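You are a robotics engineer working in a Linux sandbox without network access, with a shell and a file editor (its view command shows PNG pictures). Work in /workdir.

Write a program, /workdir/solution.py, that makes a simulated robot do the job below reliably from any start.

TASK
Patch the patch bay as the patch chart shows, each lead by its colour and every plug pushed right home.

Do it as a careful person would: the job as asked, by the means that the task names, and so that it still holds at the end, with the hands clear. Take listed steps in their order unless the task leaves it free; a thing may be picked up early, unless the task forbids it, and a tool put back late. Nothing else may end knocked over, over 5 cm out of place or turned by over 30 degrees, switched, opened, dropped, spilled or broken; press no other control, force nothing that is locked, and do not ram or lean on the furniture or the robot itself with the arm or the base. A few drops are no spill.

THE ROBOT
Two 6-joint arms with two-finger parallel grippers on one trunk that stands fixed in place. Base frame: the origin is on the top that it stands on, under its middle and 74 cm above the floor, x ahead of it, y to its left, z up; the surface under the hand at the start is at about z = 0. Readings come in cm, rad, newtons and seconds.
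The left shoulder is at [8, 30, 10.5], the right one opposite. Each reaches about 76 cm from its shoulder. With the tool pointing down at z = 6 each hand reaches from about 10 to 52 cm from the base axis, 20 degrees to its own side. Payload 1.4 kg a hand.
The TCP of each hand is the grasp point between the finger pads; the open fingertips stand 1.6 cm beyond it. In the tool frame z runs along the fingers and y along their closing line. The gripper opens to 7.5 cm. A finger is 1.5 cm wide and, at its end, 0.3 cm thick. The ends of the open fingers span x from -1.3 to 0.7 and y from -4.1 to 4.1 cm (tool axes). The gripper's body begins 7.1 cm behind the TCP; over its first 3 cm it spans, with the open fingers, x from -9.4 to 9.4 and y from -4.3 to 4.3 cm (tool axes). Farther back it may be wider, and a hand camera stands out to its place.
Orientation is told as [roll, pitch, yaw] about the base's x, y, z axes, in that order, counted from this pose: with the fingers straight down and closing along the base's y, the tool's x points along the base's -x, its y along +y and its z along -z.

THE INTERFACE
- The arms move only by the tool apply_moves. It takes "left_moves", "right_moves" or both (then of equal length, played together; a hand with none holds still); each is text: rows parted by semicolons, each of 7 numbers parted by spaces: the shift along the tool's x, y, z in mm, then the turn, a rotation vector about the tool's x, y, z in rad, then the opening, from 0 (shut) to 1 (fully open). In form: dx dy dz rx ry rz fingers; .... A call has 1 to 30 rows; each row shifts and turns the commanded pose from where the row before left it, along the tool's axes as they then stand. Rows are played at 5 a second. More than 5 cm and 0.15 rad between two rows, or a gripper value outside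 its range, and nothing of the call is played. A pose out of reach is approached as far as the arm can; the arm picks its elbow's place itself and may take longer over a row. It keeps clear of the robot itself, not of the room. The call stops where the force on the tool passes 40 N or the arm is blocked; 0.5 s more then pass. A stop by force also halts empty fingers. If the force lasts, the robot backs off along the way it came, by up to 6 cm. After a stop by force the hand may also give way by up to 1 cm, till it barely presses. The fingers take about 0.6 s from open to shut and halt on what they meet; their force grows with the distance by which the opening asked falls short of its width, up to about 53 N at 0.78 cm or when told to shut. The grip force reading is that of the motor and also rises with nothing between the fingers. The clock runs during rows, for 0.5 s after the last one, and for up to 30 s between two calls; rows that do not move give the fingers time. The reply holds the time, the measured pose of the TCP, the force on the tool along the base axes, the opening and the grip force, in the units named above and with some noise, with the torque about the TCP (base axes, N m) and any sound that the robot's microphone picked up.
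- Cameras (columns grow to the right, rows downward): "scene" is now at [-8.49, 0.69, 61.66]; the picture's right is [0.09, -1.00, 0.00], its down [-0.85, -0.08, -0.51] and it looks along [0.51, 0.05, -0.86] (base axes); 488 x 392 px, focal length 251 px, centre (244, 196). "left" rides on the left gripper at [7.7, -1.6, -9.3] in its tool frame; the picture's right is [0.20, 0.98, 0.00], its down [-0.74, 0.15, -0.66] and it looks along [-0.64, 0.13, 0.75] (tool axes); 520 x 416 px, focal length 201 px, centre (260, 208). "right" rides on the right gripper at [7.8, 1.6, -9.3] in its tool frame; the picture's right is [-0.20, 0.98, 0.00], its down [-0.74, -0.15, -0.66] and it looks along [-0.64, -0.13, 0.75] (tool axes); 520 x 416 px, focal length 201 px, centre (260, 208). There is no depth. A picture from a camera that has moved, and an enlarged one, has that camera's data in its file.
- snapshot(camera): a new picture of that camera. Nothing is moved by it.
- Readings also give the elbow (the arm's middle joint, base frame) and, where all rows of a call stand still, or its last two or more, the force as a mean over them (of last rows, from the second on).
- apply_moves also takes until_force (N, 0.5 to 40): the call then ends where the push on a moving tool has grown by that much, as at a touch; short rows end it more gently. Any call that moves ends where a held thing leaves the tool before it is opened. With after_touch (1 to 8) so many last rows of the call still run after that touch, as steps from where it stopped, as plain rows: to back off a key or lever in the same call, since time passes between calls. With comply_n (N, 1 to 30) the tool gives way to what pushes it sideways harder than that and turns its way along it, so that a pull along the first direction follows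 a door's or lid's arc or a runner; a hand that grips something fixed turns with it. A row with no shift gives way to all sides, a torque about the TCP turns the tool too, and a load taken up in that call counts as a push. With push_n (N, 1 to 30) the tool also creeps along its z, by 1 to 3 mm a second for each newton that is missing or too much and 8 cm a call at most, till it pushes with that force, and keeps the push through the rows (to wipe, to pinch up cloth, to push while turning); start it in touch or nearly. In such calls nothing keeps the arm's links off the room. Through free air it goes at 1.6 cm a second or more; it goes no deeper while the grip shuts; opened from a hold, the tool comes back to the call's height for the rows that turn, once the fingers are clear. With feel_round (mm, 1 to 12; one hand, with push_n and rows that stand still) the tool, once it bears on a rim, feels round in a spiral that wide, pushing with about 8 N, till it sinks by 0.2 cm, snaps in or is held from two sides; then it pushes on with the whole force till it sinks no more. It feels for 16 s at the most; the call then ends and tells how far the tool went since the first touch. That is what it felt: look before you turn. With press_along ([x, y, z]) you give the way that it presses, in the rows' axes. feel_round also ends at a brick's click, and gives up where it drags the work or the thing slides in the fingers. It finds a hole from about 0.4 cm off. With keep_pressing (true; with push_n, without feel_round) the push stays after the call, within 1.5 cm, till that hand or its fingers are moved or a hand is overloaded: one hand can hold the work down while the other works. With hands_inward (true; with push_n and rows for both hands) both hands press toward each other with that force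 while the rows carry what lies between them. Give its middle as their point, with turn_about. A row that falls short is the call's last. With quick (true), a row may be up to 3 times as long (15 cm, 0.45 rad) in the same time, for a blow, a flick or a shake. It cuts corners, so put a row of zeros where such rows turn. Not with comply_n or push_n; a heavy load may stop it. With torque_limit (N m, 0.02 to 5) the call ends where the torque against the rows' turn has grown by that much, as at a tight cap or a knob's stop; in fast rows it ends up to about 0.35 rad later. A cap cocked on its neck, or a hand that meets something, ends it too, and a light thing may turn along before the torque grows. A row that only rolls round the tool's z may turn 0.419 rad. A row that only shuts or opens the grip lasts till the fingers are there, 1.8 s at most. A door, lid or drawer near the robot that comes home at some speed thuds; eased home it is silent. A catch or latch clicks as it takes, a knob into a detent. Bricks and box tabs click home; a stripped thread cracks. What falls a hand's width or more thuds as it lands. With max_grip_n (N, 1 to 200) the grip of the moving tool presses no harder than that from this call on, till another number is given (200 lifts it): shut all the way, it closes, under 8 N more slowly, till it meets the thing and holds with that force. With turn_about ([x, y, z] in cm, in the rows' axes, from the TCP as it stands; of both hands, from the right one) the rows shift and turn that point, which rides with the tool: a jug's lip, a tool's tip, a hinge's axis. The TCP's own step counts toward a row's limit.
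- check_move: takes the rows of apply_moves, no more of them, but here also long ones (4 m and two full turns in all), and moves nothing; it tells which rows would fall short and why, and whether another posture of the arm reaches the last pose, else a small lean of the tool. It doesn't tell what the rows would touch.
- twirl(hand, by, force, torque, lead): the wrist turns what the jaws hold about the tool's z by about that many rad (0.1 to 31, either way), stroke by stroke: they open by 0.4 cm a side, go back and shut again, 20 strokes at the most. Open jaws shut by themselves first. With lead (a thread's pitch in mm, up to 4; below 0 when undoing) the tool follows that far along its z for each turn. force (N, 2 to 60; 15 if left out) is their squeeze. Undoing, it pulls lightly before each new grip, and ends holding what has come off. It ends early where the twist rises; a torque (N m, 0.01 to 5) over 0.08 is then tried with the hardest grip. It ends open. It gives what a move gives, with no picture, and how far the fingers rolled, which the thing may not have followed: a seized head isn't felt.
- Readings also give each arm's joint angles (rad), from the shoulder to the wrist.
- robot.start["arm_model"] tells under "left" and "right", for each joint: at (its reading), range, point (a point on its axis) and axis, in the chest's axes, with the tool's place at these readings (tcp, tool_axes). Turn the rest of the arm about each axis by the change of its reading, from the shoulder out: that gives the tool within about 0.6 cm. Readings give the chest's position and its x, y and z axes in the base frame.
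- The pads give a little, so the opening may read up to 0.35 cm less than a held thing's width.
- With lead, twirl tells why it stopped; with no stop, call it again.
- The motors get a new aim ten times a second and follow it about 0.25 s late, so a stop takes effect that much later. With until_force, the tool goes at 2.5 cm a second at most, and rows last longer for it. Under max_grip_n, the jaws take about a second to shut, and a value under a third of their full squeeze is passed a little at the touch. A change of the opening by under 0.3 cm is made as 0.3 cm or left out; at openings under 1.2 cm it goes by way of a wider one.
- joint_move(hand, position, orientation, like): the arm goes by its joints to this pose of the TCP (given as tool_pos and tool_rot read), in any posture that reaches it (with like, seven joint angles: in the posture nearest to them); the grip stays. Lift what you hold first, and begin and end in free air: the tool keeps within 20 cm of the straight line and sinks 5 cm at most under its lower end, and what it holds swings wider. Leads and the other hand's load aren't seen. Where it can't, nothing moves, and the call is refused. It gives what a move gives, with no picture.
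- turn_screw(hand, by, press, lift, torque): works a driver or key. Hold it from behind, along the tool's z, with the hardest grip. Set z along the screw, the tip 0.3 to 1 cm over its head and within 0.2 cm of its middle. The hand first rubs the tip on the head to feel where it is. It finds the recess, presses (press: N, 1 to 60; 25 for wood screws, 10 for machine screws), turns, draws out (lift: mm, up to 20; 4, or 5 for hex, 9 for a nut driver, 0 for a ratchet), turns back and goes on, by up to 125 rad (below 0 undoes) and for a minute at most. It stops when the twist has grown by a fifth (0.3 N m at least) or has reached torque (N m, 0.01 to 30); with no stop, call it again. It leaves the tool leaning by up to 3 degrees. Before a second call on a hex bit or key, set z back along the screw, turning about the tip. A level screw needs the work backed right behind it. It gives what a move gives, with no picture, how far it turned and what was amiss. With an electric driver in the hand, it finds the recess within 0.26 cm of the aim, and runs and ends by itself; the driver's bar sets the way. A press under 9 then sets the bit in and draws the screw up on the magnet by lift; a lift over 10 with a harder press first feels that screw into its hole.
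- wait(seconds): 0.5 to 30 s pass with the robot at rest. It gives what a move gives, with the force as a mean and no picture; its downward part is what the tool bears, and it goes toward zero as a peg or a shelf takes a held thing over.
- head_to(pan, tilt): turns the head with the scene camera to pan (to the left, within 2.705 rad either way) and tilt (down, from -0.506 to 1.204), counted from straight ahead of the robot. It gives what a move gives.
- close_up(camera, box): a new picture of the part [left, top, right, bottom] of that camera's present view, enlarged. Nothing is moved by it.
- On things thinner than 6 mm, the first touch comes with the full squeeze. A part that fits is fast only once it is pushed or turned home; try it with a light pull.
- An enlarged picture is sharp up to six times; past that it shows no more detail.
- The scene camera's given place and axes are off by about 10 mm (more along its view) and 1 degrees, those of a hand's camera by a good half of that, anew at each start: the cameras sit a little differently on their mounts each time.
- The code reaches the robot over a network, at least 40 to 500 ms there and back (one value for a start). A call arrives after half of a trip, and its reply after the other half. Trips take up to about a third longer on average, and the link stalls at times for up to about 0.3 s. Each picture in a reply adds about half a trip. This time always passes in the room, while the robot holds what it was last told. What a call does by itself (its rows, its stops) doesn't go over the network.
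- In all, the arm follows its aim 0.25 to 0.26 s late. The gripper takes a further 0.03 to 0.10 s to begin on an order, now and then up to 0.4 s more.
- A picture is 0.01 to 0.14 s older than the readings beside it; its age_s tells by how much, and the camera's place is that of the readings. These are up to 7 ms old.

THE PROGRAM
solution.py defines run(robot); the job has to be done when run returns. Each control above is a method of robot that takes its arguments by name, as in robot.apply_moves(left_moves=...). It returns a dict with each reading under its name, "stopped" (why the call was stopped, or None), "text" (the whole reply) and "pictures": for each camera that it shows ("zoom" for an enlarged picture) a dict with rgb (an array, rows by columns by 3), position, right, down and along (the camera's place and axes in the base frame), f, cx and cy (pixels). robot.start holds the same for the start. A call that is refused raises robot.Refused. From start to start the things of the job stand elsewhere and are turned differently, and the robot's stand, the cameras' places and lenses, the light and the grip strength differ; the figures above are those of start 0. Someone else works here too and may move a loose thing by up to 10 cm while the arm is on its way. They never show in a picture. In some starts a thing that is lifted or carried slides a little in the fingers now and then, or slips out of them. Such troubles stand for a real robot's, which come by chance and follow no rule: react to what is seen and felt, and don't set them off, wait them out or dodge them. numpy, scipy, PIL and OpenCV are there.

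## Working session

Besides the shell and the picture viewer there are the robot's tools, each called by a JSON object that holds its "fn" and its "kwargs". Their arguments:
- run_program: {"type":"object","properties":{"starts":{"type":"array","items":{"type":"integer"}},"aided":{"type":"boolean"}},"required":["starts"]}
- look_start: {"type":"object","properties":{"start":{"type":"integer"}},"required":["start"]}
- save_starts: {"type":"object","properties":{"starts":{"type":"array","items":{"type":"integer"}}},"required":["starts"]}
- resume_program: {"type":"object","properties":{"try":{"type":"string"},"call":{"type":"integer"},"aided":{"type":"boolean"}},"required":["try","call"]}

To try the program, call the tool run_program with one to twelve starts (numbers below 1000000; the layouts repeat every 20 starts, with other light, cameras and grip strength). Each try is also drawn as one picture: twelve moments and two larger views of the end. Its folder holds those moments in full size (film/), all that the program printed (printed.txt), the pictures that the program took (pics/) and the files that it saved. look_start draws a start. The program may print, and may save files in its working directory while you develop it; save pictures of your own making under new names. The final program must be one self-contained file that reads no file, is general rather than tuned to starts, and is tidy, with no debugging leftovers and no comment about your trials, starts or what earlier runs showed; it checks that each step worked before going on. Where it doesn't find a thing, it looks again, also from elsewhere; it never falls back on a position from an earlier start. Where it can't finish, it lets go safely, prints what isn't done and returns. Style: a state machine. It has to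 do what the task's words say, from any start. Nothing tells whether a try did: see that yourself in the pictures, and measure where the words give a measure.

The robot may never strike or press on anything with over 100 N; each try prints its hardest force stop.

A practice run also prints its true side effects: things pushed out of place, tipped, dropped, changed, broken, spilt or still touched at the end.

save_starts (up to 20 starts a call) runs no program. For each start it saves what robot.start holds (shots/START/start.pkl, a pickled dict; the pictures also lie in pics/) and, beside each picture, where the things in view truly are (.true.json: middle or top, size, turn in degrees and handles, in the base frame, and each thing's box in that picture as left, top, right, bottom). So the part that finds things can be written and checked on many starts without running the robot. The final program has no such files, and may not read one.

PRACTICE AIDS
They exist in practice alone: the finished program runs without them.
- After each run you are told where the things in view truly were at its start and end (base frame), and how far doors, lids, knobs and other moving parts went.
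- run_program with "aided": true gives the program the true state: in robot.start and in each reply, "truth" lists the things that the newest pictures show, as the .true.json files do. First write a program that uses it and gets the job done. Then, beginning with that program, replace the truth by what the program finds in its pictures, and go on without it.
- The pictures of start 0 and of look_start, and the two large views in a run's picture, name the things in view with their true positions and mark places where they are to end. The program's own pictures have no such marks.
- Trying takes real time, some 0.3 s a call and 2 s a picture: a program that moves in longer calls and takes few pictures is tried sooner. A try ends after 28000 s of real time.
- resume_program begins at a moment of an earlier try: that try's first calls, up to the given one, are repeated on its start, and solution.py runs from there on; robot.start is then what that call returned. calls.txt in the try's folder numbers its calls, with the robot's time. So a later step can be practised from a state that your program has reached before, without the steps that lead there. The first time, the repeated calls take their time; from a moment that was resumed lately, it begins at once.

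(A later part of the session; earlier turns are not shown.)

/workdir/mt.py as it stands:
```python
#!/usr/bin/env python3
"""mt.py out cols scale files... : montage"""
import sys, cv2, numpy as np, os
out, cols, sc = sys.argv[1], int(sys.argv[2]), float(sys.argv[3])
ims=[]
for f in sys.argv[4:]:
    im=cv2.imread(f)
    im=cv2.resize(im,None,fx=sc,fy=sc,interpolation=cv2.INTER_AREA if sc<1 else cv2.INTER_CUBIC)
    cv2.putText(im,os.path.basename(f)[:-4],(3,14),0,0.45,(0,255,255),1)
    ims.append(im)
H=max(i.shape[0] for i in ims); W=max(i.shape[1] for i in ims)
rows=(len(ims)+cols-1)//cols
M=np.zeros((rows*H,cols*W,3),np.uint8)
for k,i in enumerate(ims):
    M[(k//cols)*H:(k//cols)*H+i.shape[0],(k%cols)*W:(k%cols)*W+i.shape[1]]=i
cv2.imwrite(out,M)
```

```bash
cd /workdir && rm -f v/a.png; python mt.py v/a.png 3 1.0 runs/038_start64/m148*.jpg runs/038_start64/m152*.jpg runs/038_start64/m157*.jpg runs/038_start64/m158*.jpg runs/038_start64/m163*.jpg runs/038_start64/m167*.jpg; sed -n 830,850p runs/038_start64/log.txt | cut -c1-130; sed -n 722,742p runs/038_start64/log.txt | cut -c1-130; ls runs/038_start64/film
```

```text
sight (0.90 0.90 0.51 0.90) [-1.86 -0.12  2.19] [ 0.1   0.29 -0.95]
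  pic 165 offer
offer [-5.74  2.09  2.33] [ 0.5  -0.11  0.86]
  mv 791.2 r [ 19.15 -16.47  17.81] lag [-0.33  0.03 -0.1 ] F [ 2 -2  2] gap 3.54 hardest press of base, trunk or arm so far: 37 N
sight (0.89 0.89 0.89 0.55) [-0.08  0.35  0.4 ] [ 0.1   0.3  -0.95]
  pic 166 offer
offer [-2.17  0.17  2.14] [0.49 0.   0.87]
  mv 793.5 r [ 18.71 -14.19  18.42] lag [-0.16  0.37  0.54] F [ 3 -2 -1] gap 3.54 hardest press of base, trunk or arm so far: 37 N
sight (0.79 0.80 0.80 0.80) [-0.35  0.2   0.1 ] [ 0.09  0.26 -0.96]
  pic 167 offer
offer [-0.4   0.52  0.99] [0.51 0.03 0.86]
  mv 795.4 r [ 18.21 -13.87  18.21] lag [-0.19  0.42  0.46] F [ 0 -4 -3] gap 3.54 hardest press of base, trunk or arm so far: 37 N
sight (0.88 0.88 0.90 0.87) [-0.07 -0.01 -0.03] [ 0.08  0.28 -0.96]
  pic 168 offer
offer [-0.21  0.11  0.63] [ 0.49 -0.02  0.87]
  mv 797.4 r [ 17.98 -13.9   18.17] lag [0.17 0.34 0.44] F [-1 -7  1] gap 1.28 hardest press of base, trunk or arm so far: 37 N st
  mv 798.8 l [ 20.23 -11.81  11.71] lag [-0.12 -0.58  0.28] F [-1  6 -2] gap 2.49 hardest press of base, trunk or arm so far: 37 N
  mv 800.5 l [20.16 -5.44 14.79] lag [-0.17  0.66 -0.77] F [ 1 -3  2] gap 2.51 hardest press of base, trunk or arm so far: 37 N st
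  mv 807.6 l [25.56 30.24 31.98] lag [ 0.31 -0.25  0.04] F [ 0 -3  4] gap 2.51 hardest press of base, trunk or arm so far: 37 N st
  mv 808.6 l [25.55 30.2  31.98] lag [ 0.32 -0.21  0.04] F [ 0 -3  2] gap 2.51 hardest press of base, trunk or arm so far: 37 N st
follow 0.88 [-0.11 -0.02  0.03] 
grasp True -2.40 left [21.6  29.31  1.58] [-0.19  0.08 -0.98] 2.20 bias [0. 0. 0.]
  mv 692.3 l [25.78 27.34  7.51] lag [ 0.21  0.2  -0.26] F [1 1 2] gap 3.50 hardest press of base, trunk or arm so far: 37 N stops
  pic 145 hover
hover (((-1.90 -2.30 -0.00) 150 0.77) ((-0.80 0.90 -0.00) 150 0.76))
===== PICK white (1 0) 692.30
grasp True -2.80 left [21.74 30.01  1.59] [-0.09 -0.15 -0.98] 2.20 bias [-0.82  0.95 -0.  ]
  mv 695.2 l [21.07 31.27  3.95] lag [0.04 0.02 0.04] F [ 4 -2  0] gap 3.50 hardest press of base, trunk or arm so far: 37 N stops
lying (0.89 0.89 0.89 0.88 0.89 0.82 0.86 0.88 0.79 0.75 0.78 0.74) ([24.08 27.82  0.38] [-0.9   0.43  0.11])
  pic 146 lying
grasp True -2.90 left [21.7  29.5   2.19] [-0.19  0.09 -0.98] 2.20 bias [-1.17  0.02  0.  ]
  mv 697.7 l [20.69 29.38  4.5 ] lag [ 0.39 -0.07  0.19] F [-2  2 -2] gap 3.50 hardest press of base, trunk or arm so far: 37 N st
lying (0.89 0.87 0.87 0.90 0.87 0.90 0.91 0.91 0.90 0.91 0.91 0.87) ([24.37 28.57  0.52] [-0.9   0.43  0.07])
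  pic 147 lying
grasp True -2.70 left [21.75 29.48  1.99] [-0.25  0.12 -0.96] 2.20 bias [-0.89  0.77 -0.  ]
  mv 701.0 l [21.08 30.26  2.46] lag [-0.51  0.04 -1.13] F [ 1 -1 12] gap 2.20 hardest press of base, trunk or arm so far: 37 N st
  mv 702.7 l [21.07 30.22  2.45] lag [-0.5   0.08 -1.12] F [ 3 -2 12] gap 0.51 hardest press of base, trunk or arm so far: 37 N st
  mv 704.1 l [21.56 30.09  5.11] lag [-0.18 -0.06  0.4 ] F [ 0  1 -3] gap 0.51 hardest press of base, trunk or arm so far: 37 N st
===== OFFER white (1 0) 704.10
meeting [20.  6. 12.] 73
  mv 706.2 l [19.97 20.02  5.28] lag [-0.04 -0.27 -0.15] F [0 3 0] gap 0.51 hardest press of base, trunk or arm so far: 37 N stops
  mv 710.8 l [19.94  6.28 11.91] lag [-0.2  -0.34  0.2 ] F [3 0 2] gap 0.51 hardest press of base, trunk or arm so far: 37 N stops
00_0s.png
01_34s.png
02_89s.png
03_132s.png
04_197s.png
05_314s.png
06_434s.png
07_668s.png
08_782s.png
09_919s.png
10_1135s.png
11_1290s.png
```

View /workdir/v/a.png

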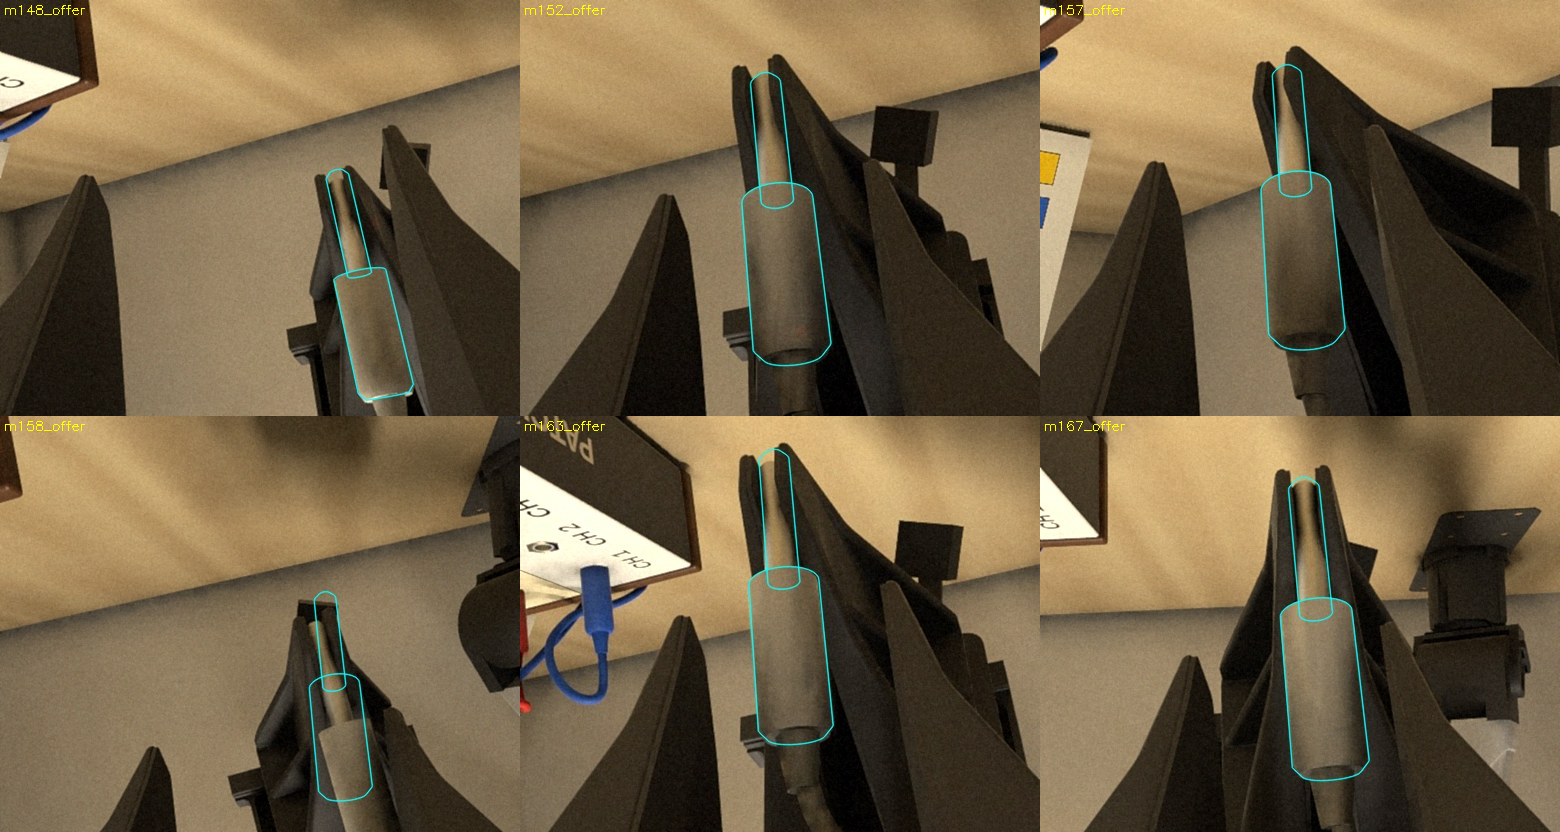

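```bash
cd /workdir && awk '/pic 157 /{f=1} f{print} /pic 162 /{exit}' runs/038_start70/log.txt | cut -c1-170; echo; awk '/pic 174 /{f=1} f{print} /pic 182 /{exit}' runs/038_start72/log.txt | cut -c1-170; echo;  awk '/pic 297 /{f=1} f{print}' runs/038_start64/log.txt | cut -c1-170 | head -50
```

```text
  pic 157 held
held [1.43 0.01 0.43] [35.75  0.68] tip [4.12 0.06 4.16] 0.51
===== ENTER blue (0 1) 752.40
follow 0.90 [ 0.03 -0.01 -0.07] 
  pic 158 jack
jack False 1.80 0.58 tip [-0.22 -0.33  1.8 ] root [-0.26 -0.3   4.8 ] skew [-0.06 -1.18  0.  ]
wait [22.   27.7  11.95] [ 0.22 -0.36 -0.91]
  mv 755.4 l [22.09 27.7  12.  ] lag [-0.09  0.   -0.05] F [1 1 1] gap 0.50
  mv 755.4 r [28.32  4.33 16.57] lag [ 0.05 -0.09  0.07] F [2 4 2] gap 1.04
follow 0.99 [-0.04 -0.01  0.08] 
  pic 159 held
held [1.37 0.   0.55] [36.32  0.58] tip [4.09 0.05 4.25] 0.60
search 3 8.10 7.00 [ 0.12 -0.1   0.01] [ 0.08 -0.36 -0.06]
  pic 160 panel
wait [22.09 27.7  12.  ] [ 0.22 -0.36 -0.9 ]
  mv 758.1 l [22.09 27.71 12.  ] lag [-0.   -0.01  0.  ] F [0 1 0] gap 0.50
  mv 758.1 r [34.68  7.15 14.71] lag [ 0.36  0.3  -0.35] F [-5 -5 -3] gap 1.04
follow 0.84 [-0.1  -0.04  0.23] 
  pic 161 jack
jack False 1.40 0.46 tip [-0.03  0.02  2.76] root [-0.03 -0.    5.76] skew [-0.14 -0.82  0.  ]
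wait [22.09 27.71 12.  ] [ 0.22 -0.36 -0.9 ]
  mv 760.9 l [22.09 27.71 12.  ] lag [ 0. -0.  0.] F [0 1 0] gap 0.50
  mv 760.9 r [28.41  4.26 16.61] lag [-0.1  -0.18  0.1 ] F [2 5 3] gap 0.29
SETBACK ENTER the blue plug has left the fingers
===== RECOVER blue (0 1) 760.90
  mv 761.8 l [22.09 27.71 11.99] lag [0.   0.   0.01] F [0 0 0] gap 0.50
  mv 762.6 r [28.48  4.37 16.63] lag [-0.07 -0.11 -0.02] F [2 3 2] gap 0.29
  mv 764.5 r [28.53  4.34 16.61] lag [-0.12 -0.08  0.  ] F [ 0 -1  0] gap 2.48
  mv 765.9 r [25.45  2.78 20.47] lag [-0.04 -0.07  0.62] F [ 1 -4 -6] gap 2.48
  mv 770.5 r [ 25.5  -30.11  32.23] lag [ 0.37  0.12 -0.21] F [-1  2  4] gap 2.48
===== OFFER blue (0 1) 770.50
meeting [ 18. -12.  12.] 85
  mv 775.8 l [ 18.06 -11.82  11.38] lag [-0.11 -0.06 -0.18] F [0 0 2] gap 0.50
===== TAKE blue (0 1) 775.80
  mv 781.0 r [ 17.5  -19.01  15.23] lag [-0.33 -0.03 -0.22] F [2 0 2] gap 6.01
sight (0.87 0.88 0.89 0.54) [-0.32  0.55 -0.19] [ 0.06  0.34 -0.94]
  pic 162 offer

  pic 174 held
held [ 0.2  -0.02  0.75] [31.58 -0.18] tip [ 2.6  -0.03  4.67] 0.77
===== ENTER white (0 5) 810.50
follow 0.91 [-0.04 -0.    0.06] 
  pic 175 jack
jack True 6.40 0.26 tip [-0.23 -0.07  2.51] root [-0.23 -0.07  5.51] skew [ 2.15 -2.49  0.02]
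  mv 813.2 r [38.45 -7.78 11.36] lag [-0.28 -0.19 -0.88] F [-1  1  2] gap 1.26 stops so far: 1, the hardest at 40 N
follow 0.85 [-0.13 -0.02  0.22] 
  pic 176 jack
jack True 6.00 0.15 tip [0.17 0.25 0.85] root [0.16 0.24 3.85] skew [ 2.21 -2.56  0.02]
  mv 815.6 r [38.29 -8.11 11.19] lag [-0.   -0.14  0.21] F [4 3 3] gap 1.26 stops so far: 1, the hardest at 40 N
follow 0.95 [-0.06 -0.    0.08] 
  pic 177 jack
jack True 7.60 0.06 tip [-0.01 -0.08  0.63] root [ 0.01 -0.07  3.63] skew [ 2.11 -2.46  0.02]
  mv 818.4 r [38.3  -7.97  9.51] lag [-0.11 -0.14 -0.79] F [2 0 3] gap 1.26 stops so far: 1, the hardest at 40 N
follow 0.76 [-0.04 -0.    0.04] 
  pic 178 jack
jack True 6.30 0.08 tip [ 0.09  0.04 -1.06] root [0.09 0.03 1.94] skew [ 2.35 -2.36  0.01]
===== PRESS white (0 5) 818.40
  mv 822.6 r [38.08 -8.03  8.3 ] lag [-3.6  -2.36 -4.32] F [-4 -3 12] gap 1.26 stops so far: 1, the hardest at 40 N
follow 0.65 [-0.12 -0.04  0.15] 
  pic 179 jack
jack True 4.40 0.27 tip [ 0.11  0.08 -2.13] root [0.1  0.03 0.87] skew [ 2.99 -2.47 -0.  ]
press 14  1.23 2.07
  mv 824.8 r [38.27 -8.05  7.43] lag [-5.2  -3.14 -5.49] F [0 1 2] gap 1.26 heard: snap stops so far: 2, the hardest at 40 N stopped in row 4 (right hand): the force on t
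follow 0.55 [0.51 0.26 0.77] MOVED
  pic 180 jack
jack True 4.30 0.29 tip [-0.08  0.46 -4.03] root [-0.04  0.29 -1.04] skew [ 2.52 -2.14  0.  ]
press 18 snap 2.22 4.00
===== RELEASE white (0 5) 824.80
  mv 826.7 r [38.25 -8.02  7.44] lag [ 0.02 -0.03 -0.01] F [ 0  1 -1] gap 1.26 stops so far: 2, the hardest at 40 N
  mv 827.9 r [38.09 -8.13  7.37] lag [0.18 0.08 0.06] F [-1 -2 -1] gap 2.46 stops so far: 2, the hardest at 40 N
released 4.19
  mv 829.6 r [36.6  -8.81 13.77] lag [0.08 0.16 0.94] F [ 1 -1 -2] gap 2.46 stops so far: 2, the hardest at 40 N
===== OFFER white (0 5) 829.60
  mv 832.2 r [ 28.81 -28.1   20.43] lag [0.03 0.08 0.09] F [-1  2 -2] gap 2.46 stops so far: 2, the hardest at 40 N
meeting [20. -9. 12.] 70
  mv 836.1 l [20.58 -8.96 11.22] lag [-1.    0.02  0.05] F [1 0 2] gap 0.50 stops so far: 2, the hardest at 40 N
===== TAKE white (0 5) 836.10
  mv 839.6 r [ 18.7  -16.21  15.59] lag [ 0.02  0.33 -0.48] F [1 0 2] gap 5.96 stops so far: 2, the hardest at 40 N
sight (0.70 0.75 0.49 0.60) [-0.39 -0.2  -0.6 ] [ 0.06  0.31 -0.95]
  pic 181 offer
offer [-2.84  0.08  4.6 ] [ 0.45 -0.06  0.89]
  mv 841.7 r [ 19.52 -13.59  14.5 ] lag [-0.06  0.03 -0.25] F [ 1 -1  2] gap 4.96 stops so far: 2, the hardest at 40 N
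sight (0.80 0.80 0.39 0.81) [ 0.31  0.08 -0.14] [ 0.03  0.3  -0.95]
  pic 182 offer

  pic 297 jack
jack True 4.10 0.16 tip [-0.03  0.11  2.43] root [-0.09  0.07  5.43] skew [-1.84  2.04  0.04]
  mv 1274.1 r [ 38.84 -11.58  11.93] lag [-0.08 -0.09 -0.82] F [0 0 2] gap 1.25 hardest press of base, trunk or arm so far: 41 N stops so far: 5
follow 0.76 [-0.03 -0.02  0.14] 
  pic 298 jack
jack True 6.10 0.19 tip [ 0.13 -0.17  0.93] root [ 0.16 -0.12  3.93] skew [-2.5   2.57  0.04]
  mv 1277.4 r [ 38.72 -11.4   10.43] lag [-0.26 -0.32 -1.24] F [0 0 7] gap 1.25 hardest press of base, trunk or arm so far: 41 N stops so far: 5
follow 0.75 [-0.08 -0.02 -0.  ] 
  pic 299 jack
jack True 7.60 0.04 tip [ 0.11  0.12 -0.63] root [0.07 0.08 2.37] skew [-2.1   2.55  0.05]
===== PRESS green (0 4) 1277.40
  mv 1282.0 r [ 38.86 -12.04   7.97] lag [-4.46 -2.09 -3.53] F [1 0 7] gap 1.25 hardest press of base, trunk or arm so far: 41 N stops so far: 5
follow 0.64 [-0.52 -0.11 -0.74] MOVED
  pic 300 jack
jack True 5.50 0.49 tip [ 0.99 -0.97 -1.93] root [ 0.77 -0.71  1.05] skew [-1.76  1.41  0.03]
press 14  1.95 1.95
===== REGRIP green (0 4) 1282.00
  mv 1284.6 r [ 39.32 -11.81   8.31] lag [-0.46 -0.23 -0.34] F [4 1 2] gap 1.25 hardest press of base, trunk or arm so far: 41 N stops so far: 5
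  mv 1286.0 r [ 39.25 -11.72   8.31] lag [-0.39 -0.32 -0.34] F [1 0 1] gap 2.44 hardest press of base, trunk or arm so far: 41 N stops so far: 5
  pic 301 lost
follow lost 0.43
  pic 302 jack
jack True 5.40 0.43 tip [ 1.08 -0.61 -1.86] root [ 0.84 -0.38  1.12] skew [-1.84  2.12  0.04]
  mv 1289.0 r [ 38.08 -11.98  10.21] lag [ 0.03 -0.01  0.5 ] F [ 1 -1 -2] gap 2.44 hardest press of base, trunk or arm so far: 41 N stops so far: 5
  mv 1290.4 r [ 37.97 -11.97  10.28] lag [0.23 0.03 0.44] F [ 0  0 -2] gap 0.00 hardest press of base, trunk or arm so far: 41 N stops so far: 5
SETBACK REGRIP the right hand hasn't got the green plug: its fingers are 0.0 cm apart
===== RECOVER green (0 4) 1290.40
```

```bash
cd /workdir && rm -f v/a.png; python mt.py v/a.png 4 0.9 runs/038_start70/m15[789]*.jpg runs/038_start70/m161*.jpg runs/038_start72/m17[6789]*.jpg runs/038_start64/m299*.jpg runs/038_start64/m30[012]*.jpg
```

```text
(no output)
```

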